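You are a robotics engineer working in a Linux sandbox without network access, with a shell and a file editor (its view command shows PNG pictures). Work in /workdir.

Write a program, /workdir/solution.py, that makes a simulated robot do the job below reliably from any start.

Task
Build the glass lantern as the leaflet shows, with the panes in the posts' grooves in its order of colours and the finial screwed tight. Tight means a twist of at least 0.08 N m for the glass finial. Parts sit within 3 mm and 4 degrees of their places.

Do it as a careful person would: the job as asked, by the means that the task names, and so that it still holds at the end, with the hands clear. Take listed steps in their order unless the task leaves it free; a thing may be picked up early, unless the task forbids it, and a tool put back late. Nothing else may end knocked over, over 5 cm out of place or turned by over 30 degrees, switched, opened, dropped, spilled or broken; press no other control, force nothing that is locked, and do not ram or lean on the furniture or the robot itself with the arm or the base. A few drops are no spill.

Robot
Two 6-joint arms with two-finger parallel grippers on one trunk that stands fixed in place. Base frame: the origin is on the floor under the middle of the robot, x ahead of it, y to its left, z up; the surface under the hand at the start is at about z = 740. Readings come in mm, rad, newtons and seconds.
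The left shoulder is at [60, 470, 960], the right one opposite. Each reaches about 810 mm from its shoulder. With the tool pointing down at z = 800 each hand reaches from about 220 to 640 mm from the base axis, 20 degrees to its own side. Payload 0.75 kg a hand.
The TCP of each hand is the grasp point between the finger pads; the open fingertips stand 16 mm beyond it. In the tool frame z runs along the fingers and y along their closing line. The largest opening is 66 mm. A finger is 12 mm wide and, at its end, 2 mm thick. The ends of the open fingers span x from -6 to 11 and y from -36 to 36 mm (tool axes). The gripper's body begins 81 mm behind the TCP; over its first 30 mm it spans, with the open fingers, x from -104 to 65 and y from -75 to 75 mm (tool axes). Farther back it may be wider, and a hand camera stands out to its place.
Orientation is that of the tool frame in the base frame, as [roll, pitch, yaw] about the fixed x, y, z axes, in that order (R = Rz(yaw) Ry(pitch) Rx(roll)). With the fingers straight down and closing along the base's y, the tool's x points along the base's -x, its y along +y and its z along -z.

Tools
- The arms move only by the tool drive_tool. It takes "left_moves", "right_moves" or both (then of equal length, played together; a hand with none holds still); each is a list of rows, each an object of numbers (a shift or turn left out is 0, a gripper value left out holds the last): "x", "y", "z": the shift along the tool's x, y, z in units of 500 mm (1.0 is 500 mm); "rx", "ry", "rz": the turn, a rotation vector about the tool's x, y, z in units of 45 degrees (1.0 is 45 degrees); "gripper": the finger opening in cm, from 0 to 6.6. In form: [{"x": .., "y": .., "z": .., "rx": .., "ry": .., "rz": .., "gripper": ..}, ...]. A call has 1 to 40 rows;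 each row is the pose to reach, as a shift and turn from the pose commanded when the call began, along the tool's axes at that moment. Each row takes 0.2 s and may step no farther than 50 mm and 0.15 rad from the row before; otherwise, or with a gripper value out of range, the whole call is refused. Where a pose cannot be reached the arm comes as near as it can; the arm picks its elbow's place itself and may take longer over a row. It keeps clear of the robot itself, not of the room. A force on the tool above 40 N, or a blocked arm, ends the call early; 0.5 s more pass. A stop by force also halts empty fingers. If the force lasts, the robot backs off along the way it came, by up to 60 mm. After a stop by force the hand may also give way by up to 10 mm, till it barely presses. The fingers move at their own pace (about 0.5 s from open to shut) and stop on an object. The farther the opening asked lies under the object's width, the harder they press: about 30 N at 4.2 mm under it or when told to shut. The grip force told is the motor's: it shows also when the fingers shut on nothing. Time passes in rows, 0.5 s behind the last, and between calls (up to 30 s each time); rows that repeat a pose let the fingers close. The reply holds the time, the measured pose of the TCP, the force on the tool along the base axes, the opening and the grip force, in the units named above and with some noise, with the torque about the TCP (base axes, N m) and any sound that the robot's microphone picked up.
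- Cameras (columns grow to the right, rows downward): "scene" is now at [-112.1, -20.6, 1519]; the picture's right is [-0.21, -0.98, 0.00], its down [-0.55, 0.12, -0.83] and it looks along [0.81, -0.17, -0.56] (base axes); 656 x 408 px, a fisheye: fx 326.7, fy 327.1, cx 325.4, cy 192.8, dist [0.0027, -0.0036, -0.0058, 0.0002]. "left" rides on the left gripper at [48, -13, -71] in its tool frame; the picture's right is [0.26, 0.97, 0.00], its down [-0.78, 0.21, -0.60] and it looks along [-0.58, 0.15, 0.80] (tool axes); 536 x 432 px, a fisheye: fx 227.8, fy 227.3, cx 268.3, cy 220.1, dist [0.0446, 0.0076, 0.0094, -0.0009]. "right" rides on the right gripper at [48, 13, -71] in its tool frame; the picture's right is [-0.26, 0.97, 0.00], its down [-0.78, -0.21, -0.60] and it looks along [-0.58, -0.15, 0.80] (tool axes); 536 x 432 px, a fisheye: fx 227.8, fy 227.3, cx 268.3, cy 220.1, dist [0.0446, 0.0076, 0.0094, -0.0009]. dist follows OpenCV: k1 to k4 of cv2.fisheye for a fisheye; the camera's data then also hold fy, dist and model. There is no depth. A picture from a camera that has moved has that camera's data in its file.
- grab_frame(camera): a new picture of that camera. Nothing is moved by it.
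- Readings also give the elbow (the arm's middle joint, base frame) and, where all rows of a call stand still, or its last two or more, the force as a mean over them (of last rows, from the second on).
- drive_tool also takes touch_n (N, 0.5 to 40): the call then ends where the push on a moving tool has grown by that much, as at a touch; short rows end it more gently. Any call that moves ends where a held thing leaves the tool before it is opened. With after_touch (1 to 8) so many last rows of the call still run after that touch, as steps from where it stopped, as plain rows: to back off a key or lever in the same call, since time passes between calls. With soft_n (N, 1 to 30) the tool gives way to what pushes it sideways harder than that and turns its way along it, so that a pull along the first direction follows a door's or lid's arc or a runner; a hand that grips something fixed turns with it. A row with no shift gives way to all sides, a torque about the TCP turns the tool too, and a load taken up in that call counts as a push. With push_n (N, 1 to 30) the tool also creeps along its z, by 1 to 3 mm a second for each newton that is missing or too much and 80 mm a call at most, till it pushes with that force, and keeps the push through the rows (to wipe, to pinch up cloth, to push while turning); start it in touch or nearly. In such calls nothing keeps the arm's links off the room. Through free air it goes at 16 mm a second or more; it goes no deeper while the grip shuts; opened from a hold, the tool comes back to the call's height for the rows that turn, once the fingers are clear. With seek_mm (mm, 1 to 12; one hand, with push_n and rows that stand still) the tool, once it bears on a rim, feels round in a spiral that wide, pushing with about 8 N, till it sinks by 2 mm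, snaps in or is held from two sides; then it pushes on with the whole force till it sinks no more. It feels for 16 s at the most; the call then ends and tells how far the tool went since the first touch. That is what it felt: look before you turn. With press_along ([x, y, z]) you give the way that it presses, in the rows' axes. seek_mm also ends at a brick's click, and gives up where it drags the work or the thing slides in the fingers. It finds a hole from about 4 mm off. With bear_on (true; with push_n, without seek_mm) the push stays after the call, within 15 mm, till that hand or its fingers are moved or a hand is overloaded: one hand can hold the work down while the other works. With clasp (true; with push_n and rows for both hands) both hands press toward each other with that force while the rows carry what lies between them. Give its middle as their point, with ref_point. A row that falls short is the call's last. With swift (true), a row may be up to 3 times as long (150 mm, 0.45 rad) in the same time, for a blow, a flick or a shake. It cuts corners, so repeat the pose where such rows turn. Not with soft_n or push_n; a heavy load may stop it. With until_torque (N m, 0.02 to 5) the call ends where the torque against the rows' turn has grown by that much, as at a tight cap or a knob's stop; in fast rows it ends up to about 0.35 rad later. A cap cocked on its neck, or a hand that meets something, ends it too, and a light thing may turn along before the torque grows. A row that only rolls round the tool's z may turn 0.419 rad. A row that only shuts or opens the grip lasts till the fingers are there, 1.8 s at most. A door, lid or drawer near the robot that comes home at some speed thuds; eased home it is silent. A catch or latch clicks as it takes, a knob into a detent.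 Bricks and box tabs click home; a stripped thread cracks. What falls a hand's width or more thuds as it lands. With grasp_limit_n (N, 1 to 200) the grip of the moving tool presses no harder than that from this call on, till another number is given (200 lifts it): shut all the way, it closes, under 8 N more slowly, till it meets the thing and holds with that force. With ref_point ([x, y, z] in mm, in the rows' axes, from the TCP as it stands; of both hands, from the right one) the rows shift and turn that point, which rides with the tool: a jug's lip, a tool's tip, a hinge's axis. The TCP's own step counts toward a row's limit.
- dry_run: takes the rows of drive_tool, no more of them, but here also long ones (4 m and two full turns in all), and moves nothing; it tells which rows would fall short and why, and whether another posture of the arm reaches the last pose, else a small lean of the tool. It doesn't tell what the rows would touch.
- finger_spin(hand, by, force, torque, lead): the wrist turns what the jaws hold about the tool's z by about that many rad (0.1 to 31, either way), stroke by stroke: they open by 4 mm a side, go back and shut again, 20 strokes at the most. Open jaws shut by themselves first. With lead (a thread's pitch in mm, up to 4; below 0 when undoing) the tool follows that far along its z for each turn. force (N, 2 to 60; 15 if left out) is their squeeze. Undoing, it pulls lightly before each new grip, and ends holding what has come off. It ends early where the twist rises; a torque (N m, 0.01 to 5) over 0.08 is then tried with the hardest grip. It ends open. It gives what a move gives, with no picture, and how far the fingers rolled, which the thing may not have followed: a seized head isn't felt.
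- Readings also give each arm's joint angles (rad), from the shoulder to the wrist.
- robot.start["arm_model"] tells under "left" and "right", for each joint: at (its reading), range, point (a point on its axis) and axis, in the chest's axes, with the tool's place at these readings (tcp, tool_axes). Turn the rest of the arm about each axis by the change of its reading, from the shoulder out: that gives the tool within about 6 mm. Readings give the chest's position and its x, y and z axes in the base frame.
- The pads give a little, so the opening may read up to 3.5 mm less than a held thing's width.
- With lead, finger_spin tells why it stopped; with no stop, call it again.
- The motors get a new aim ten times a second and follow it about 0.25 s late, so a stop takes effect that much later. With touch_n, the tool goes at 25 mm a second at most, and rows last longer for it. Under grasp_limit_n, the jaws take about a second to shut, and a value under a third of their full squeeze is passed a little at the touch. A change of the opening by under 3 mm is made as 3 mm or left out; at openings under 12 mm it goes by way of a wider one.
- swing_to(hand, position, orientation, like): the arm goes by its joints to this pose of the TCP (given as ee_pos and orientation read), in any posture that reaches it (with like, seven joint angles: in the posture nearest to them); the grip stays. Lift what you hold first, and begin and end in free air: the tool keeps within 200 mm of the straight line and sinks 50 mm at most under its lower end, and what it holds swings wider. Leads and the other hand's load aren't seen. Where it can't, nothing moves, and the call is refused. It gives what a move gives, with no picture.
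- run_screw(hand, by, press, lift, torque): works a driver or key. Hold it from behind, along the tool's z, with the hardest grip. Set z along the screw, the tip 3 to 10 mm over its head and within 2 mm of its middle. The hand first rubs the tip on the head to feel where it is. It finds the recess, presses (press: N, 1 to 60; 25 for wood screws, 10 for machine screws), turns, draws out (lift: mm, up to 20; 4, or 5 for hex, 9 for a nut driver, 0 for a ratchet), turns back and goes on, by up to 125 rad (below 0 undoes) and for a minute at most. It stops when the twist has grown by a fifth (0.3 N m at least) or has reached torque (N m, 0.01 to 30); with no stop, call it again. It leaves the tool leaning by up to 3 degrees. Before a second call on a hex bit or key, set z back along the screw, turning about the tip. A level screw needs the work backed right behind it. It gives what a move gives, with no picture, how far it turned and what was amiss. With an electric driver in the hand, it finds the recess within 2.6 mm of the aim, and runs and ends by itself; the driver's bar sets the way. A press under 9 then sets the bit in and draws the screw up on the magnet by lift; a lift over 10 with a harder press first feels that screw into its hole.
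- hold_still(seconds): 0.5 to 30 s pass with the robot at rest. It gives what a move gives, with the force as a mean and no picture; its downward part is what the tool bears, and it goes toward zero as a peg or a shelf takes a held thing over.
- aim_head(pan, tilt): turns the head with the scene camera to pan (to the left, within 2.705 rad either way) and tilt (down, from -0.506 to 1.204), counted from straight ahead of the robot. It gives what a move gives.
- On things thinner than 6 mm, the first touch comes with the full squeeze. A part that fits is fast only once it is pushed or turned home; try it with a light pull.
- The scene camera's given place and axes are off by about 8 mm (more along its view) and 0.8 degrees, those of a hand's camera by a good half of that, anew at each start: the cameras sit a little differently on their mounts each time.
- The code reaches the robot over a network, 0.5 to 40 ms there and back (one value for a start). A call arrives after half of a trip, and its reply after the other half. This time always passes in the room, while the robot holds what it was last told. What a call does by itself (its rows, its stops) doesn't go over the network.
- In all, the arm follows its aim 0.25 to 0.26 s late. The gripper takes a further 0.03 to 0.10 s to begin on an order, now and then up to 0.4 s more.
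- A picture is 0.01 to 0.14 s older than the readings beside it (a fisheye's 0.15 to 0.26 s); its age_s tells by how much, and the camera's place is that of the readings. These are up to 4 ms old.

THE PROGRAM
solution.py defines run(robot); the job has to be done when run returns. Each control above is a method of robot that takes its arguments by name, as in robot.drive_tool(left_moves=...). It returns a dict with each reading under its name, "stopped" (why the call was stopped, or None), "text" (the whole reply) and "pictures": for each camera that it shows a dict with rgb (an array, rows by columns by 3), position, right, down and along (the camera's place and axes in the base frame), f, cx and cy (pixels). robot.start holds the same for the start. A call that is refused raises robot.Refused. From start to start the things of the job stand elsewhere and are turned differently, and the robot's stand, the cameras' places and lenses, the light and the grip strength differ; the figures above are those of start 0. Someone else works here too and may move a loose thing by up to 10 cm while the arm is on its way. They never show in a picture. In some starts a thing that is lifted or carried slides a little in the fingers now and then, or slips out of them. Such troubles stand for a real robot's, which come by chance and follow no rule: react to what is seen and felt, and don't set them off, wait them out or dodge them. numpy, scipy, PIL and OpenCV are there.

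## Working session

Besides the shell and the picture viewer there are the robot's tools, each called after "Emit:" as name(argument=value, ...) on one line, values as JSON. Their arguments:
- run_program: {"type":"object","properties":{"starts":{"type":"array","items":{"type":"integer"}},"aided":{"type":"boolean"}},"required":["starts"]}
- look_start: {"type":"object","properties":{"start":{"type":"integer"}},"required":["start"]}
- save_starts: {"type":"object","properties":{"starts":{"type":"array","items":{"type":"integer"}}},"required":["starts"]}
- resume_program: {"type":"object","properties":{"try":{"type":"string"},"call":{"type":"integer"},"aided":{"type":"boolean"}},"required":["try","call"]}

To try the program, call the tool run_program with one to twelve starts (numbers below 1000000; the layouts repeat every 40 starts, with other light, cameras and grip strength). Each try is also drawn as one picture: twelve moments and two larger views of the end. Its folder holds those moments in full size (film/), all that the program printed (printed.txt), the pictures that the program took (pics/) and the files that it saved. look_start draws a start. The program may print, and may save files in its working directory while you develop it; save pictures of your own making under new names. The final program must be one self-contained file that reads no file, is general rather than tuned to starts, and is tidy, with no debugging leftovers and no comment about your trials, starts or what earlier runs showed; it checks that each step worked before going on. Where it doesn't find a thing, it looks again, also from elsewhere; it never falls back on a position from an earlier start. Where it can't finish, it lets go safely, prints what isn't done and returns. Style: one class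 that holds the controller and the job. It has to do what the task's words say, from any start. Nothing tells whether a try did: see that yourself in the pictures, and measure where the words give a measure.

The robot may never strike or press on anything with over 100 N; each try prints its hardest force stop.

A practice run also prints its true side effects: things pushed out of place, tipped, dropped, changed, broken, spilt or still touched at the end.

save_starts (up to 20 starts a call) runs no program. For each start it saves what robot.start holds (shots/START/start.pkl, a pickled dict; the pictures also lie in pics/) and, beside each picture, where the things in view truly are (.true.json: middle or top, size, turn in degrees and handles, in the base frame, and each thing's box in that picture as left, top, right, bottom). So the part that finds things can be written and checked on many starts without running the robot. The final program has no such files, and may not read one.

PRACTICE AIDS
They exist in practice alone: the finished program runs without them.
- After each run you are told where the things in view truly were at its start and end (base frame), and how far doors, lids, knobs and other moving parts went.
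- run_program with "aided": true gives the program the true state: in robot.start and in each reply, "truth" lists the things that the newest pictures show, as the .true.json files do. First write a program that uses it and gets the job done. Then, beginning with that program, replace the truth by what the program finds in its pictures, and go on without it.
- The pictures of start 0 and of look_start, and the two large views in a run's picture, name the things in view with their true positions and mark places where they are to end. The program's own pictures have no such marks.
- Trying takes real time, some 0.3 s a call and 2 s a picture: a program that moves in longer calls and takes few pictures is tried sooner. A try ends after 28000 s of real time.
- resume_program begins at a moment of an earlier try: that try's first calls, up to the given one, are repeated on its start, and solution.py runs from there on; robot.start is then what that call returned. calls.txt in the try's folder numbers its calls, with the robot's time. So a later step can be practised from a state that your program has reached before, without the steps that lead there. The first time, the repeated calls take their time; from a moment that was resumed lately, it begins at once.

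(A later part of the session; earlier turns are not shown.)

```bash
cd /workdir; cat src/a_head.py
```

```text
"""Builds the glass lantern: tea light, four posts, four panes, roof and finial.

The arms are soft and read some degrees off, so one Kalman filter holds the pose of every
part together with the errors of joints and cameras.  It is fed by fitting edge models of
the parts to the pictures.  The last millimetre of each fit is found by touch.
Units: mm, rad, N.  Poses are 4x4 matrices; a part's origin is the middle of its foot.
"""
from itertools import permutations, product
from types import SimpleNamespace

import cv2
import numpy as np
from scipy.spatial import ConvexHull
from scipy.spatial.transform import Rotation

SIDE = {"left": 1, "right": -1}
TABLE = 740.0
QUARTER = np.pi / 2

# The arms: link lengths, joint limits with a reserve, and how far each joint sags and sticks.
SHOULDER, UPPER_ARM, FOREARM, HAND = (60.0, 470.0, 960.0), (59.5, 0.0, 300.0), 300.0, 199.8
JOINT_LOW = np.array([-2.0, -1.5, 0.5, -2.6, 0.25, -2.9])
JOINT_HIGH = np.array([2.4, 1.15, 2.9, 2.6, 2.1, 2.9])
SAG = np.array([0.0, 0.020, 0.009, 0.0, 0.0, 0.0])
STICK = np.array([0.0045, 0.012, 0.006, 0.0015, 0.0015, 0.0035])
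OPEN = 66.0

# Edges of one finger that its own camera sees (tool axes, y from the pad).
FINGER_EDGES = np.array([
    [[6.1, 0.17, 16.86], [-0.35, 0.04, 16.58]], [[-3.08, 0.41, 13.1], [-24.94, 6.37, -48.7]],
    [[8.22, 3.3, 14.78], [17.74, 22.78, -31.64]], [[9.08, 6.48, -40.32], [6.63, 4.29, -25.24]],
    [[11.2, 6.74, -44.32], [17.4, 7.38, -50.85]], [[14.31, 7.75, -55.22], [6.66, 7.72, -55.23]]])

# The parts.
PLINTH_HEIGHT, SOCKET, TENON, POST_LENGTH, PANE_HEIGHT = 24.0, 43.0, 14.0, 129.0, 113.0
POSTS = [f"post {i}" for i in range(4)]
PANES = [f"pane {i}" for i in range(4)]
LARGE, SMALL = ("plinth", "roof", "pane stand", "post stand"), ("tea light", "finial")
# The leaflet: colours round the lantern, anticlockwise from above, and the order of fitting.
AROUND = ("teal", "yellow", "red", "blue")
FITTING = ("blue", "red", "yellow", "teal")

# Colours against the table's white, as logs: brightness, red / green, green / blue; mean and spread.
COLOURS = {
    "walnut": ((-0.85, 0.27, 0.24), (0.25, 0.08, 0.10)),
    "oak": ((-0.60, 0.23, 0.40), (0.35, 0.09, 0.14)),
    "pine": ((-0.35, 0.17, 0.30), (0.25, 0.07, 0.10)),
    "slate": ((-1.15, 0.00, -0.02), (0.30, 0.07, 0.08)),
    "ivory": ((0.08, 0.04, 0.08), (0.10, 0.04, 0.05)),
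    "flame": ((-0.35, 0.22, 0.70), (0.35, 0.15, 0.40)),
    "yellow": ((-0.50, 0.21, 0.85), (0.35, 0.12, 0.25)),
    "red": ((-1.15, 0.90, 0.42), (0.40, 0.35, 0.25)),
    "blue": ((-0.75, -0.22, -0.55), (0.40, 0.20, 0.30)),
    "teal": ((-0.55, -0.70, 0.03), (0.45, 0.35, 0.13)),
}


class Unfinished(Exception):
    """A step could not be done."""


def frame(p=(0, 0, 0), turn=(0, 0, 0)):
    """Pose from a position and a rotation vector; both may be stacked."""
    p, turn = np.broadcast_arrays(np.asarray(p, float), np.asarray(turn, float))
    m = np.zeros(p.shape[:-1] + (4, 4))
    m[..., :3, :3], m[..., :3, 3], m[..., 3, 3] = Rotation.from_rotvec(turn.copy()).as_matrix(), p, 1
    return m


def upright(x=0.0, y=0.0, z=0.0, yaw=0.0):
    return frame((x, y, z), (0, 0, yaw))


def twist(v):
    return frame(v[..., :3], v[..., 3:])


def untwist(m):
    return np.r_[m[:3, 3], Rotation.from_matrix(m[:3, :3]).as_rotvec()]


def inv(m):
    return np.linalg.inv(m)


def carry(m, points):
    return points @ np.swapaxes(m[..., :3, :3], -1, -2) + m[..., None, :3, 3]


def adjoint(m):
    out = np.zeros((6, 6))
    out[:3, :3] = out[3:, 3:] = m[:3, :3]
    out[:3, 3:] = np.cross(m[:3, 3], m[:3, :3].T).T
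    return out


def spin(axis, angle):
    """Rotation matrix about x, y or z (0, 1, 2)."""
    i, j, m = (axis + 1) % 3, (axis + 2) % 3, np.eye(3)
    m[i, i] = m[j, j] = np.cos(angle)
    m[j, i], m[i, j] = np.sin(angle), -np.sin(angle)
    return m


def heading(m):
    return np.arctan2(m[1, 0], m[0, 0])


def wrap(angle, period=2 * np.pi):
    return (angle + period / 2) % period - period / 2


def forward(hand, q):
    """Tool pose, and a point on and the direction of each joint's axis."""
    s, r, p = -SIDE[hand], np.eye(3), np.multiply(SHOULDER, (1, SIDE[hand], 1))
    links = ((2, s, (0, 0, 0)), (1, 1, UPPER_ARM), (1, 1, (0, 0, FOREARM)),
             (2, s, (0, 0, 0)), (1, 1, (0, 0, 0)), (2, s, (0, 0, HAND)))
    points, axes, tool = [], [], np.eye(4)
    for angle, (axis, sign, link) in zip(q, links):
        points.append(p)
        axes.append(sign * r[:, axis])
        r = r @ spin(axis, sign * angle)
        p = p + r @ link
    tool[:3, :3], tool[:3, 3] = r, p
    return tool, np.array(points), np.array(axes)


def inverse(hand, tool):
    """Joint angles (elbow up) for a tool pose; out of reach the arm is stretched."""
    s, upper, bend = -SIDE[hand], np.hypot(UPPER_ARM[0], UPPER_ARM[2]), np.arctan2(UPPER_ARM[0], UPPER_ARM[2])
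    w = tool[:3, 3] - HAND * tool[:3, 2] - np.multiply(SHOULDER, (1, SIDE[hand], 1))
    elbow = np.arccos(np.clip((w @ w - upper ** 2 - FOREARM ** 2) / (2 * upper * FOREARM), -1, 1))
    waist = np.arctan2(w[1], w[0])
    lift = np.arctan2(np.hypot(w[0], w[1]), w[2]) - np.arctan2(FOREARM * np.sin(elbow), upper + FOREARM * np.cos(elbow))
    m = (spin(2, waist) @ spin(1, lift + elbow)).T @ tool[:3, :3]
    return np.array([s * waist, lift - bend, elbow + bend, s * np.arctan2(m[1, 2], m[0, 2]),
                     np.arccos(np.clip(m[2, 2], -1, 1)), s * np.arctan2(m[2, 1], -m[2, 0])])


def mount(hand):
    """Where a hand's camera is meant to sit on the tool."""
    s, m = SIDE[hand], frame((48, -13 * SIDE[hand], -70.5))
    axes = [[0.2555 * s, -0.7755, -0.578], [0.967, 0.2055 * s, 0.153 * s], [0.0, -0.5975, 0.802]]
    m[:3, :3] = Rotation.from_matrix(axes).as_matrix()
    return m


def square(hx, hy, z, x=0.0, y=0.0):
    return np.array([(x + hx, y + hy, z), (x - hx, y + hy, z), (x - hx, y - hy, z), (x + hx, y - hy, z)], float)


def circle(r, z):
    a = np.arange(32) * np.pi / 16
    return np.c_[r * np.cos(a), r * np.sin(a), np.full(32, z)]


def grid(xs, ys, zs):
    return np.array(list(product(xs, ys, zs)), float)


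def rim(corners):
    """The edges round a polygon."""
    return np.stack([corners, np.roll(corners, 1, 0)], 1)


def walls(low, high):
    """The edges of a block between two polygons."""
    return np.r_[rim(low), rim(high), np.stack([low, high], 1)]


def solid(*corners):
    """Convex body: its corners, and its faces as rows (normal, offset)."""
    corners = np.concatenate(corners)
    hull = ConvexHull(corners)
    return SimpleNamespace(corners=corners[hull.vertices], faces=np.unique(hull.equations.round(4), axis=0))


def placed(body, m):
    normals = body.faces[:, :3] @ m[:3, :3].T
    return SimpleNamespace(corners=carry(m, body.corners), faces=np.c_[normals, body.faces[:, 3] - normals @ m[:3, 3]])


def along(edges, weights, count):
    """Points spread over edges in proportion to their weights, and the edges' directions there."""
    ends = np.cumsum(weights)
    at = (np.arange(count) + 0.5) * ends[-1] / count
    i = np.searchsorted(ends, at)
    run = edges[i, 1] - edges[i, 0]
    return edges[i, 1] - run * ((ends[i] - at) / weights[i])[:, None], run / np.linalg.norm(run, axis=1)[:, None]


def shape(edges, solids, paint, outlines=(), period=2 * np.pi):
    """A part's model.  Paint maps colours to points in the part; outlines are its round bodies."""
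    edges = np.concatenate(edges)
    lengths = np.linalg.norm(edges[:, 1] - edges[:, 0], axis=1)
    cloud = np.concatenate([along(edges, lengths, int(lengths.sum() / 6))[0]] + [s.corners for s in solids])
    return SimpleNamespace(edges=edges, solids=solids, paint=paint, outlines=outlines, period=period, cloud=cloud)


def block(hx, hy, height, paint):
    low, high = square(hx, hy, 0), square(hx, hy, height)
    return shape([walls(low, high)], [solid(low, high)], paint, period=np.pi)


def make_shapes():
    h = PLINTH_HEIGHT
    low, high = square(64, 64, 0), square(64, 64, h)
    sockets = [rim(square(5.7, 5.7, h, x, y)) for x, y, _ in square(SOCKET, SOCKET, 0)]
    spots = grid((-54, -27, 0, 27, 54), (-54, -27, 0, 27, 54), (h,))
    plinth = shape([walls(low, high), rim(circle(22.8, 30)), rim(circle(19.2, 30))] + sockets,
                   [solid(low, high)], {"walnut": spots}, period=QUARTER)

    w, g, e = 9.0, 2.6, 4.1
    section = np.array([(w, w), (g, w), (g, e), (-g, e), (-g, w), (-w, w), (-w, -w), (w, -w), (w, -g), (e, -g), (e, g), (w, g)])
    foot, top = (np.c_[section, np.full(12, z)] for z in (TENON, POST_LENGTH))
    post = shape([rim(top), rim(square(w, w, TENON)), np.stack([foot, top], 1)[[0, 1, 4, 5, 6, 7, 8, 11]]],
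                 [solid(square(w, w, TENON), square(w, w, POST_LENGTH)), solid(square(5, 5, 0), square(5, 5, TENON))],
                 {"oak": grid((-3,), (-3,), (35, 65, 95, 123))})

    low, high, flat = square(58.3, 58.3, 0), square(58.3, 58.3, 10), square(39.8, 39.8, 23.6)
    boss = solid(circle(15, 23.6), circle(15, 42.7))
    roof = shape([walls(low, high), rim(flat), rim(circle(15, 42.7))],
                 [solid(low, high), solid(square(52, 52, 10), flat), boss, solid(square(2, 2, 42), square(2, 2, 51))],
                 {"slate": grid((-51, -25, 25, 51), (-51, -25, 25, 51), (9,))}, [boss], QUARTER)

    body = solid(circle(19, 0), circle(19, 19))
    light = shape([rim(circle(19, 19))], [body, solid(square(3, 3, 19), square(2, 2, 38))],
                  {"ivory": circle(14, 19)[::4], "flame": grid((0,), (0,), (24, 27, 30, 33))}, [body], 0)

    knob = solid(circle(11, 9), circle(14, 13), circle(14, 21), circle(10, 26), circle(4, 28))
    finial = shape([rim(circle(8, 0))], [knob, solid(circle(8, 0), circle(8, 9))],
                   {"teal": np.r_[circle(9, 20)[::4], [(0, 0, 23)]]}, [knob], 0)

    return {"plinth": plinth, "post": post, "roof": roof, "tea light": light, "finial": finial,
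            "pane": block(38.5, 2, PANE_HEIGHT, {"glass": grid((-28, 0, 28), (0,), (60, 100))}),
            "post stand": block(110, 35, 22, {"pine": grid((-100, -55, 0, 55, 100), (-26, 26), (22,))}),
            "pane stand": block(108, 60, 26, {"pine": grid((-100, 0, 100), (-53, 0, 53), (26,))})}


def finger_solids(opening):
    out = []
    for s in (1, -1):
        blade = np.array([(-2, 0, 17), (7.6, 0, 17), (-2, 2.4, 17), (7.6, 2.4, 17), (-26, 6.5, -53), (11, 6.5, -44),
                          (-26, 26, -40), (19, 25, -36), (19, 7, -53)])
        for corners in (blade, grid((-27, 21), (7, 42), (-38, -81))):
            out.append(solid((corners + (0, opening / 2, 0)) * (1, s, 1)))
    return out


def gripper_solids(hand, opening):
    body = solid(grid((-104, 65), (-75, 75), (-81, -125)))
    camera = solid(carry(mount(hand), grid((-24, 24), (-24, 24), (-30, 6))))
    return finger_solids(opening) + [body, camera]


def leaning(tilt):
    """The tool pointing down and this much toward +x, with its camera on the low side."""
    return frame(turn=(0, np.pi - tilt, 0))


def project(view, points):
    """Fisheye picture coordinates of points in the camera's axes."""
    r = np.hypot(points[..., 0], points[..., 1]) + 1e-9
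    t = np.arctan2(r, points[..., 2])
    k, t2 = view.dist, t * t
    d = t * (1 + t2 * (k[0] + t2 * (k[1] + t2 * (k[2] + t2 * k[3])))) / r
    return points[..., :2] * d[..., None] * view.focal + view.centre


def pixels(view, uv):
    """Row and column of each picture point, held within the picture."""
    uv = np.clip(uv + 0.5, 0, np.array(view.open.shape[::-1]) - 1).astype(int)
    return uv[..., 1], uv[..., 0]


def hidden(eye, points, solids, grown):
    """Which points lie behind or in one of the solids, each grown by that much."""
    out, rays = np.zeros(len(points), bool), points - eye
    for body in solids:
        slope = rays @ body.faces[:, :3].T + 1e-12
        t = (grown - body.faces[:, 3] - body.faces[:, :3] @ eye) / slope
        out |= np.where(slope < 0, t, 0).max(1).clip(0) < np.where(slope > 0, t, 1).min(1).clip(None, 1)
    return out
```

```bash
cd /workdir; cat src/b_state.py src/d_move.py
```

```text
class LanternBuilder:
    """The controller and the job."""

    def __init__(self, robot):
        self.robot, self.reading = robot, robot.start
        self.random = np.random.default_rng(0)
        self.shapes = make_shapes()
        self.nodes, self.cov = {}, np.zeros((0, 0))
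        self.joints, self.aim, self.opening = {}, {}, {}
        self.add("head", None, np.eye(4), (0, 0, 0, 0, 0, 0))
        self.add("scene", "head", np.eye(4), (6, 6, 10, 0.012, 0.012, 0.012))
        for hand in SIDE:
            self.add(f"{hand} shoulder", None, np.eye(4), (4, 4, 3, 0.001, 0.001, 0))
            self.add(f"{hand} arm", f"{hand} shoulder", np.eye(4), (0.02, 0.015, 0.015, 0.05, 0.03, 0.03))
            self.nodes[f"{hand} arm"].offset = np.zeros(6)
            self.add(f"{hand} tool", f"{hand} arm", np.eye(4), (0, 0, 0, 0, 0, 0))
            self.add(hand, f"{hand} tool", mount(hand), (3, 3, 5, 0.006, 0.006, 0.006))
        self.take(robot.start)

    # ------------------------------------------------------------------ what is known

    def add(self, name, parent, pose, sigma, kind=None):
        """Enters a frame, whose pose is relative to its parent, with six uncertainties."""
        slot = slice(len(self.cov), len(self.cov) + 6)
        self.cov = np.pad(self.cov, (0, 6))
        self.nodes[name] = SimpleNamespace(parent=parent, pose=pose, slot=slot, offset=None, colour=None,
                                           shape=self.shapes.get(kind), found=False)
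        self.loosen(name, sigma)

    def loosen(self, name, sigma):
        slot = self.nodes[name].slot
        self.cov[slot, slot] += np.diag(np.square(sigma) + 1e-12)

    def reset(self, name, parent, pose, sigma):
        """Forgets what was known about a frame."""
        node = self.nodes[name]
        node.parent, node.pose = parent, pose
        self.cov[node.slot], self.cov[:, node.slot] = 0, 0
        self.loosen(name, sigma)

    def pose(self, name):
        if name is None:
            return np.eye(4)
        return self.pose(self.nodes[name].parent) @ self.nodes[name].pose

    def between(self, base, name):
        return inv(self.pose(base)) @ self.pose(name)

    def sensitivity(self, base, name):
        """How the errors in the filter move a frame, in its own axes, against another."""
        out = np.zeros((6, len(self.cov)))
        for link, sign in ((name, 1), (base, -1)):
            while link is not None:
                node = self.nodes[link]
                if node.offset is None:
                    out[:, node.slot] += sign * adjoint(self.pose(link))
                else:
                    hand = link.split()[0]
                    _, points, axes = forward(hand, self.joints[hand] + node.offset)
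                    out[:, node.slot] += sign * adjoint(self.pose(node.parent)) @ np.c_[np.cross(points, axes), axes].T
                link = node.parent
        return adjoint(inv(self.pose(name))) @ out

    def doubt(self, base, name):
        g = self.sensitivity(base, name)
        return g @ self.cov @ g.T

    def observe(self, base, name, pose, sigma):
        """Takes in that one frame has this pose in another."""
        shift = untwist(inv(self.between(base, name)) @ pose)
        self.correct(self.sensitivity(base, name), shift, np.diag(np.square(sigma)))

    def correct(self, g, shift, noise):
        """The filter's update for a measured shift, to which the errors contribute by g."""
        gain = self.cov @ g.T @ np.linalg.inv(g @ self.cov @ g.T + noise)
        change, keep = gain @ shift, np.eye(len(self.cov)) - gain @ g
        self.cov = keep @ self.cov @ keep.T + gain @ noise @ gain.T
        for node in self.nodes.values():
            if node.offset is None:
                node.pose = node.pose @ twist(change[node.slot])
            else:
                node.offset += change[node.slot]
        self.place_arms()

    def attach(self, name, parent):
        """Lets a part ride with another frame from now on."""
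        node, step = self.nodes[name], np.eye(len(self.cov))
        step[node.slot] = self.sensitivity(parent, name)
        node.pose, node.parent = self.between(parent, name), parent
        self.cov = step @ self.cov @ step.T

    def family(self, name):
        """A part and all that stand in it."""
        return [name] + [m for n, node in self.nodes.items() if node.parent == name for m in self.family(n)]

    def parts(self, without=()):
        return [n for n, node in self.nodes.items() if node.found and n not in without]

    def place_arms(self):
        for hand in SIDE:
            node = self.nodes[f"{hand} arm"]
            node.pose = forward(hand, self.joints[hand] + node.offset)[0]

    def take(self, reply):
        """Takes in the robot's readings.  An arm that has moved has new play in its joints."""
        self.reading = reply
        for hand in SIDE:
            tool = frame(reply[f"{hand}_ee_pos"], Rotation.from_euler("xyz", reply[f"{hand}_orientation"]).as_rotvec())
            q = inverse(hand, tool)
            travel = np.abs(q - self.joints.get(hand, q + 1)).max()
            self.joints[hand], self.opening[hand] = q, reply[f"{hand}_grip_width"]
            if travel > 0.003:
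                self.reset(f"{hand} tool", f"{hand} arm", np.eye(4), (0.5, 0.5, 0.5, 0.002, 0.002, 0.002))
                self.loosen(f"{hand} arm", np.full(6, 0.0007 * min(1.0, travel) ** 0.5))
        self.place_arms()
        return reply

    def solids(self, names):
        return [placed(body, self.pose(n)) for n in names for body in self.nodes[n].shape.solids]

    def robot_solids(self, camera):
        """What of the robot can block a camera's sight."""
        out = []
        for hand in SIDE:
            tool = self.pose(f"{hand} tool")
            out += [placed(body, tool) for body in finger_solids(self.opening[hand])]
            if hand != camera:
                out += [placed(body, tool) for body in gripper_solids(hand, OPEN)[-2:]]
                _, points, _ = forward(hand, self.joints[hand])
                cube, spine = grid((-45, 45), (-45, 45), (-45, 45)), [*points[1:4], tool[:3, 3] - 130 * tool[:3, 2]]
                out += [solid(a + cube, b + cube) for a, b in zip(spine, spine[1:])]
        return out

    # ------------------------------------------------------------------ moving

    def angles(self, hand, tool=None):
        """True joint angles: the present ones, or those for a tool pose."""
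        if tool is None:
            return self.joints[hand] + self.nodes[f"{hand} arm"].offset
        return inverse(hand, inv(self.pose(f"{hand} shoulder")) @ tool)

    def tool_at(self, hand, q):
        return self.pose(f"{hand} shoulder") @ forward(hand, q)[0]

    def tool(self, hand):
        return self.pose(f"{hand} tool")

    def send(self, hand, commands, grip=None, **options):
        """Plays commanded joint angles as rows."""
        back = inv(forward(hand, self.aim[hand])[0])
        rows = []
        for q in commands:
            step = untwist(back @ forward(hand, q)[0]) / np.repeat((500, np.pi / 4), 3)
            rows.append(dict(zip(("x", "y", "z", "rx", "ry", "rz"), step.tolist())))
            if grip is not None:
                rows[-1]["gripper"] = float(grip) / 10
        reply = self.take(self.robot.drive_tool(**{f"{hand}_moves": rows}, **options))
        self.aim[hand] = commands[-1]
        if reply["stopped"] or "push_n" in options:
            self.aim[hand] = self.joints[hand] - SAG
        return reply

    def drive(self, hand, path, grip=None, free=True, pace=40.0, **options):
        """Follows true joint angles.  Each joint is led by as much as it sticks, so that it gets there."""
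        offset = self.nodes[f"{hand} arm"].offset
        at, commands = self.joints[hand], [self.aim[hand]]
        for q in path:
            change = q - offset - at
            goal = np.where(np.abs(change) > 0.0008, q - offset - SAG + STICK * np.sign(change), commands[-1])
            at = np.where(np.abs(change) > 0.0008, q - offset, at)
            last, count = commands[-1], 1
            while True:
                tools = [forward(hand, last + (goal - last) * i / count)[0] for i in range(count + 1)]
                steps = np.array([untwist(inv(a) @ b) for a, b in zip(tools, tools[1:])])
                need = max(np.linalg.norm(steps[:, :3], axis=1).max() / pace, np.linalg.norm(steps[:, 3:], axis=1).max() / 0.135)
                if need <= 1:
                    break
                count = max(count + 1, int(count * need))
            commands += [last + (goal - last) * (i + 1) / count for i in range(count)]
        commands = commands[1:] + commands[-1:]
        for start in range(0, len(commands), 40):
            if self.send(hand, commands[start:start + 40], grip, **options)["stopped"]:
                return False
        if free:
            self.aim[hand] = self.joints[hand] + commands[-1] - at
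        return True

    def line(self, hand, start, end, step=20.0):
        """Joint angles along a straight line between two tool poses."""
        shift = untwist(inv(start) @ end)
        count = int(max(np.linalg.norm(shift[:3]) / step, np.linalg.norm(shift[3:]) / 0.1)) + 1
        return [self.angles(hand, start @ twist(shift * (i + 1) / count)) for i in range(count)]

    def slide(self, hand, end, step=20.0, **options):
        return self.drive(hand, self.line(hand, self.tool(hand), end, step), **options)

    def grip(self, hand, opening, **options):
        self.send(hand, [self.aim[hand]] * 3, opening, **options)
        return self.opening[hand]

    def room(self, hand, without=()):
        """The parts that an arm must keep off, and the one that it holds."""
        held = self.family(f"{hand} tool")[1:]
        names = self.parts(list(without) + held)
        cloud = np.concatenate([carry(self.pose(n), self.nodes[n].shape.cloud) for n in names])
        load = [placed(body, self.between(f"{hand} tool", n)) for n in self.parts() if n in held
                for body in self.nodes[n].shape.solids]
        return SimpleNamespace(cloud=cloud, load=load)

    def clearance(self, hand, q, cloud, bodies):
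        """Least distance of bodies on the tool, and of the arm itself, from points and from the table."""
        tool, points, _ = forward(hand, q)
        shoulder = self.pose(f"{hand} shoulder")
        tool, points = shoulder @ tool, carry(shoulder, points)
        near, least = carry(inv(tool), cloud), 60.0
        for body in bodies:
            within = near[((near > body.corners.min(0) - least) & (near < body.corners.max(0) + least)).all(1)]
            if len(within):
                least = min(least, (within @ body.faces[:, :3].T + body.faces[:, 3]).max(1).min())
            least = min(least, (body.corners @ tool[2, :3]).min() + tool[2, 3] - TABLE + 4)
        for a, b in ((points[2], points[3]), (points[3], tool[:3, 3] - 120 * tool[:3, 2])):
            t = np.clip((cloud - a) @ (b - a) / ((b - a) @ (b - a)), 0, 1)
            least = min(least, np.linalg.norm(cloud - a - t[:, None] * (b - a), axis=1).min() - 55, b[2] - TABLE - 55)
        return least

    def travel(self, hand, end, grip=None):
        """Goes to a tool pose through free air: straight in the joints, or else over the top."""
        room, start, goal = self.room(hand), self.angles(hand), self.angles(hand, end)
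        bodies = gripper_solids(hand, self.opening[hand]) + room.load
        needed = min(20, *(self.clearance(hand, q, room.cloud, bodies) - 3 for q in (start, goal)))

        def raised(q, height):
            return np.clip(self.angles(hand, upright(z=height) @ self.tool_at(hand, q)), JOINT_LOW, JOINT_HIGH)

        def drawn_in(q, share):
            return q + share * (self.angles(hand, self.parking(hand)) - q) * (0, 1, 1, 0, 0, 0)

        routes = [[]] + [[raised(start, h), raised(goal, h)] for h in (30, 60, 100, 150)]
        routes += [[raised(start, h), drawn_in(raised(start, h), 0.7), drawn_in(raised(goal, h), 0.7), raised(goal, h)]
                   for h in (60, 150)]
        best, best_gap = None, -np.inf
        for route in routes:
            stops = [start, *route, goal]
            gap = min(self.clearance(hand, a + (b - a) * t, room.cloud, bodies) for a, b in zip(stops, stops[1:])
                      for t in np.linspace(0, 1, 3 + int(np.abs(b - a).max() / 0.05)))
            if gap > best_gap:
                best, best_gap = stops, gap
            if gap >= needed:
                break
        if best_gap < min(needed, 5):
            raise Unfinished("there is no free way for the arm")
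        if not self.drive(hand, best[1:], grip):
            raise Unfinished("the arm was stopped on its way")

    def parking(self, hand):
        return upright(260, 470 * SIDE[hand], 1050, -0.87 * SIDE[hand]) @ leaning(0.7)

    def park(self, hand):
        self.travel(hand, self.parking(hand))

    def unfold(self):
        """Takes both arms aside, out of the head's sight."""
        for hand in SIDE:
            self.aim[hand] = self.joints[hand] - SAG
            self.drive(hand, [self.angles(hand, self.parking(hand))], OPEN)
        self.take(self.robot.aim_head(pan=0.0, tilt=0.87))

    def survey(self):
        self.enter_parts()
        self.unfold()
        views = [self.picture("scene")]
        for name in LARGE:
            if self.search(name, views):
                self.match(views[0], self.family(name), 1.0)
        views += [self.look(hand) for hand in SIDE]
        for name in SMALL:
            self.search(name, views)
```

```bash
cd /workdir; cat src/c_vision.py
```

```text
    # ------------------------------------------------------------------ seeing

    def picture(self, camera):
        """A new picture, with maps of its colours and of the distance to edges of eight directions."""
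        data = self.robot.grab_frame(camera=camera)["pictures"][camera]
        if camera == "scene":
            axes = Rotation.from_matrix(np.c_[data["right"], data["down"], data["along"]])
            self.nodes["head"].pose = frame(data["position"], axes.as_rotvec())
        rgb = cv2.GaussianBlur(np.asarray(data["rgb"], np.float32), (0, 0), 0.6)
        view = SimpleNamespace(camera=camera, dist=data["dist"], focal=np.array([data["f"], data["fy"]]),
                               centre=np.array([data["cx"], data["cy"]]), pose=self.pose(camera),
                               tone=100 * np.log(rgb + 30), robot=self.robot_solids(camera))
        rows, columns = np.mgrid[:rgb.shape[0], :rgb.shape[1]]
        view.open = np.hypot(columns - data["cx"], rows - data["cy"]) < 1.13 * data["f"]
        view.open[:4], view.open[-4:], view.open[:, :4], view.open[:, -4:] = False, False, False, False

        dx, dy = (cv2.Sobel(view.tone, cv2.CV_32F, *d) for d in ((1, 0), (0, 1)))
        edge = cv2.Canny(dx.astype(np.int16), dy.astype(np.int16), 20, 36, L2gradient=True) > 0
        normal = 0.5 * np.arctan2(2 * (dx * dy).sum(2), (dx * dx - dy * dy).sum(2))
        view.gaps = np.stack([cv2.distanceTransform(
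            np.uint8(~(edge & (np.abs(wrap(normal - i * np.pi / 8, np.pi)) < 0.4))), cv2.DIST_L2, 3) for i in range(8)])

        plain = rgb[view.open & (rgb.max(2) < 1.25 * rgb.min(2))]
        white = np.median(plain[plain[:, 1] > 0.6 * np.percentile(plain[:, 1], 95)], axis=0)
        logs = np.log((rgb + 4) / white)
        tint = np.dstack([logs.mean(2), logs[..., 0] - logs[..., 1], logs[..., 1] - logs[..., 2]])
        view.colours = {name: 1 / (1 + (np.square((tint - mean) / spread).sum(2) / 4) ** 2)
                        for name, (mean, spread) in COLOURS.items()}
        view.colours["glass"] = np.max([view.colours[c] for c in AROUND], axis=0)
        return view

    def marks(self, view, names, pose, spacing=3.0):
        """Edge points and coloured points of the parts that show if the first has this pose in the camera."""
        eye, back = inv(pose)[:3, 3], inv(self.pose(names[0]))
        edges, paint = [], {}
        for name in names:
            node, m = self.nodes[name], back @ self.pose(name)
            edges.append(carry(m, node.shape.edges))
            for body in node.shape.outlines:
                corners = carry(m, body.corners)
                order = cv2.convexHull(np.float32(project(view, carry(pose, corners))), returnPoints=False)[:, 0]
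                edges.append(rim(corners[order]))
            for colour, points in node.shape.paint.items():
                paint.setdefault(node.colour or colour, []).append(carry(m, points))
        edges = np.concatenate(edges)
        ends = project(view, carry(pose, edges))
        lengths = np.linalg.norm(ends[:, 1] - ends[:, 0], axis=1) + 1e-6
        points, runs = along(edges, lengths, int(np.clip(lengths.sum() / spacing, 30, 600)))

        own = [placed(body, back) for body in self.solids(names)]
        to_part = inv(view.pose @ pose)
        others = [placed(body, to_part) for body in self.solids(self.parts(names))]
        robot = [placed(body, to_part) for body in view.robot]

        def shows(p):
            inside = view.open[pixels(view, project(view, carry(pose, p)))]
            return inside & ~hidden(eye, p, others, -0.3) & ~hidden(eye, p, robot, 1.5)

        facing = ~hidden(eye, points, own, -0.3)
        keep = facing & shows(points)
        paint = {colour: np.concatenate(p) for colour, p in paint.items()}
        return SimpleNamespace(points=points[keep], runs=runs[keep], share=keep.sum() / max(facing.sum(), 1),
                               paint={colour: p[shows(p)] for colour, p in paint.items()})

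    def rate(self, view, marks, poses, slack, usable=None):
        """How well each of many poses fits, from 0 to 1, by edges within some pixels and by colour."""
        usable = view.open if usable is None else usable
        hits = count = 0
        for colour, points in marks.paint.items():
            at = pixels(view, project(view, carry(poses, points)))
            hits, count = hits + (view.colours[colour][at] * usable[at]).sum(1), count + usable[at].sum(1)
        by_colour = (hits + 0.15) / (count + 0.5)
        if slack is None:
            return by_colour, count
        step = slice(None, None, 1 + len(marks.points) // 160)
        uv = project(view, carry(poses, marks.points[step]))
        run = project(view, carry(poses, (marks.points + marks.runs)[step])) - uv
        way = np.rint(np.arctan2(run[..., 1], run[..., 0]) * 8 / np.pi + 4).astype(int) % 8
        at = pixels(view, uv)
        by_edges = (usable[at] / (1 + np.square(view.gaps[(way,) + at] / slack))).sum(1) / (usable[at].sum(1) + 2)
        return 0.65 * by_edges + 0.35 * by_colour, count

    def anneal(self, rate, guesses, spread, slack):
        """Improves a crowd of guesses with ever finer steps; gives them back, the best first."""
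        while True:
            scores = rate(guesses, max(slack, 1.2))
            order = np.argsort(-scores)
            if slack < 1.2:
                return guesses[order], scores[order]
            slack, spread, best = slack * 0.55, spread * 0.55, guesses[order[:50]]
            steps = self.random.normal(size=(500, guesses.shape[1])) @ spread.T
            guesses = np.r_[best, np.tile(best, (10, 1)) + steps]

    def edge_offsets(self, view, uv, normals, reach):
        """Pixels along each normal to the nearest clear edge, and that edge's strength."""
        steps = np.arange(-reach - 1.5, reach + 1.51, 0.5)
        profile = 0
        for aside in (-1, 0, 1):
            at = np.float32((uv + aside * normals[:, ::-1] * (-1, 1))[:, None] + steps[:, None] * normals[:, None])
            profile = profile + cv2.remap(view.tone, at[..., 0], at[..., 1], cv2.INTER_CUBIC) / 3
        slope, steps = np.linalg.norm(profile[:, 3:] - profile[:, :-3], axis=2) / 1.5, steps[1:-2] + 0.25
        peaks = np.where((slope[:, 1:-1] >= slope[:, :-2]) & (slope[:, 1:-1] > slope[:, 2:]), slope[:, 1:-1], 0)
        i, k = (np.sqrt(peaks) * np.exp(-np.square(steps[1:-1] / reach))).argmax(1), np.arange(len(uv))
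        a, b, c = slope[k, i], slope[k, i + 1], slope[k, i + 2]
        return steps[i + 1] + np.clip(0.25 * (a - c) / np.minimum(a - 2 * b + c, -1e-6), -0.5, 0.5), peaks[k, i]

    def refine(self, view, marks, prior, doubt, shift):
        """Draws a pose (as a shift from the prior) onto the edges; also gives what the edges tell about it."""
        stiffness = np.linalg.inv(doubt)
        for reach in (3.0, 2.0, 1.5, 1.5):
            pose = prior @ twist(shift)
            uv = project(view, carry(pose, marks.points))
            run = project(view, carry(pose, marks.points + 0.1 * marks.runs)) - uv
            normals = run[:, ::-1] * (-1, 1) / (np.linalg.norm(run, axis=1)[:, None] + 1e-9)
            nudges = np.array([0.01, 0.01, 0.01, 1e-4, 1e-4, 1e-4])
            moved = project(view, carry(pose @ twist(np.diag(nudges)), marks.points)) - uv
            slopes = ((moved * normals).sum(2) / nudges[:, None]).T
            offsets, strength = self.edge_offsets(view, uv, normals, reach)
            trust, step = np.clip((strength - 2.5) / 5, 0, 1), np.zeros(6)
            for _ in range(3):
                weights = trust / (1 + np.square((offsets - slopes @ step) / (0.45 * reach))) ** 2 / 0.8
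                told = slopes.T @ (slopes * weights[:, None])
                step = np.linalg.solve(told + stiffness, slopes.T @ (weights * offsets) - stiffness @ shift)
            shift = shift + step
        return shift, told, np.mean((strength > 3) * np.exp(-np.square(offsets - slopes @ step)))

    def fit(self, view, marks, prior, doubt):
        """The best pose near the prior, or None if too little of the part is in sight."""
        if len(marks.points) < 12:
            return None
        spread = np.linalg.cholesky(doubt)
        stiffness = np.linalg.inv(doubt)
        uv = project(view, carry(np.r_[prior @ twist(spread.T), [prior]], marks.points))
        blur = np.sqrt(np.square(uv[:6] - uv[6]).sum((0, 2)).mean())

        def rate(shifts, slack):
            return self.rate(view, marks, prior @ twist(shifts), slack)[0] - 0.004 * (shifts @ stiffness * shifts).sum(1)

        starts = [np.zeros(6)]
        if blur > 1.0:
            guesses = 1.3 * self.random.normal(size=(int(min(150 * blur, 2000)), 6)) @ spread.T
            starts += list(self.anneal(rate, guesses, 0.8 * spread, 0.5 * blur)[0][[0, 5, 20]])
        fits = []
        for start in starts:
            shift, told, quality = self.refine(view, marks, prior, doubt, start)
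            colour, count = self.rate(view, marks, (prior @ twist(shift))[None], None)
            surprise = shift @ stiffness @ shift
            fits.append(SimpleNamespace(shift=shift, told=told, quality=quality, colour=colour[0] if np.any(count) else 0.5,
                                        surprise=surprise, score=quality + 0.3 * np.ravel(colour)[0] - 0.004 * surprise))
        return max(fits, key=lambda f: f.score)

    def believe(self, view, name, prior, doubt, fit, floor):
        """Puts a fit into the filter, which trusts it no better than the floor (mm)."""
        told = fit.told + 1e-3 * np.linalg.inv(doubt)
        noise = np.linalg.inv(told)
        measured = fit.shift + noise @ np.linalg.solve(doubt, fit.shift)
        g = self.sensitivity(view.camera, name)
        self.correct(g, measured, noise + np.diag(np.square([floor] * 3 + [floor / 100] * 3)))
        view.pose = self.pose(view.camera)

    def match(self, view, names, floor=0.1):
        """Measures parts as one body.  True if seen, False if missing, None if out of sight."""
        prior, doubt = self.between(view.camera, names[0]), self.doubt(view.camera, names[0])
        marks = self.marks(view, names, prior)
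        fit = self.fit(view, marks, prior, doubt) if marks.share > 0.25 else None
        if fit is None:
            return None
        seen = fit.quality > 0.45 and fit.colour > 0.25 and fit.surprise < 60
        self.report(view, names[0], marks, fit, seen)
        if seen:
            self.believe(view, names[0], prior, doubt, fit, floor)
        return seen

    def look(self, camera, *wanted):
        """Takes a picture and measures the large things in it, then the wanted parts.  Tells what was seen."""
        view = self.picture(camera)
        if camera in SIDE and self.doubt(camera, f"{camera} tool")[:3, :3].trace() > 9:
            self.match_fingers(view)
        large = [n for n in LARGE if self.nodes[n].found and self.nodes[n].parent is None]
        if large and self.doubt(camera, large[0])[3:5, 3:5].trace() > 0.01 ** 2:
            self.match(view, [m for n in large for m in self.family(n)], 2.0)
        view.seen = {}
        for name in large:
            whole = name.endswith("stand")
            view.seen[name] = self.match(view, self.family(name) if whole else [name], 1.0 if whole else 0.1)
        for name in wanted:
            if name not in view.seen:
                view.seen[name] = self.match(view, [name])
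        return view

    def report(self, *a):
        pass

    def match_fingers(self, view):
        """Measures how the camera sits on its hand, by the fingers in its picture."""
        tool, edges = f"{view.camera} tool", FINGER_EDGES + (0, self.opening[view.camera] / 2, 0)
        edges = np.r_[edges, edges * (1, -1, 1)]
        points, runs = along(edges, np.linalg.norm(edges[:, 1] - edges[:, 0], axis=1), 200)
        marks = SimpleNamespace(points=points, runs=runs, paint={}, share=1)
        prior, doubt = self.between(view.camera, tool), self.doubt(view.camera, tool)
        fit = self.fit(view, marks, prior, doubt)
        self.report(view, tool, marks, fit, fit.quality > 0.4)
        if fit.quality > 0.4:
            self.believe(view, tool, prior, doubt, fit, 0.4)

    def search(self, name, views, near=None):
        """Looks for a part on the table, anywhere or about a place, in several pictures at once."""
        node, names = self.nodes[name], self.family(name)
        back, paint, edges = inv(self.pose(name)), {}, []
        for n in names:
            edges.append(carry(back @ self.pose(n), self.nodes[n].shape.edges))
            for colour, points in self.nodes[n].shape.paint.items():
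                paint.setdefault(self.nodes[n].colour or colour, []).append(carry(back @ self.pose(n), points))
        edges = np.concatenate(edges)
        points, runs = along(edges, np.linalg.norm(edges[:, 1] - edges[:, 0], axis=1), 150 if node.shape.period else 24)
        marks = SimpleNamespace(points=points, runs=runs, paint={c: np.concatenate(p) for c, p in paint.items()})
        total = sum(len(p) for p in marks.paint.values())

        masks = []
        for view in views:
            covered = np.uint8(~view.open)
            for body in self.solids(self.parts(names)) + view.robot:
                corners = carry(inv(view.pose), body.corners)
                pairs = corners[:, None] + np.linspace(0, 1, 4)[:, None, None, None] * (corners - corners[:, None])
                ahead = pairs[pairs[..., 2] > 5]
                if len(ahead):
                    cv2.fillConvexPoly(covered, cv2.convexHull(np.int32(project(view, ahead))), 1)
            masks.append(cv2.dilate(covered, np.ones((3, 3), np.uint8)) == 0)

        def rate(guesses, slack):
            poses = frame(guesses * (1, 1, 0) + (0, 0, TABLE), guesses * (0, 0, 1))
            rated = [self.rate(v, marks, inv(v.pose) @ poses, slack, m) for v, m in zip(views, masks)]
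            return sum(s * n for s, n in rated) / (sum(n for _, n in rated) + 0.3 * total)

        step, period = (10, node.shape.period) if node.shape.period else (4, 0.1)
        xs, ys = np.arange(180, 790, step), np.arange(-520, 580, step)
        if near is not None:
            xs, ys = xs[np.abs(xs - near[0]) < 150], ys[np.abs(ys - near[1]) < 150]
        guesses = grid(xs, ys, np.arange(0, period, 0.2))
        scores = np.concatenate([rate(part, None) for part in np.array_split(guesses, 1 + len(guesses) // 4000)])
        guesses, scores = self.anneal(rate, guesses[np.argsort(-scores)[:800]], np.diag([step, step, 0.15]), 4.0)
        self.report_search(name, guesses, scores)
        if scores[0] < 0.3:
            return False
        x, y, yaw = guesses[0]
        if node.found and node.shape.period:
            yaw = heading(self.pose(name)) + wrap(yaw - heading(self.pose(name)), period)
        self.reset(name, None, upright(x, y, TABLE, yaw), (12, 12, 0.2, 0.001, 0.001, 0.06 * bool(node.shape.period)))
        for n in names:
            self.nodes[n].found = True
        return True

    def report_search(self, *a):
        pass

    def enter_parts(self):
        """The parts of the kit, and how posts and panes stand in their stands."""
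        for name in ("plinth", "roof", "post stand", "pane stand", "tea light", "finial"):
            self.add(name, None, np.eye(4), np.zeros(6), name)
        for name, x in zip(POSTS, (-82.5, -27.5, 27.5, 82.5)):
            self.add(name, "post stand", upright(x, 0, 8), (0.7, 0.7, 0.2, 0.012, 0.012, 0.03), "post")
        for name, (x, y, _) in zip(PANES, square(55.5, 39, 0)):
            self.add(name, "pane stand", upright(x, y, 6), (1.5, 1.0, 0.2, 0.03, 0.003, 0.015), "pane")
```

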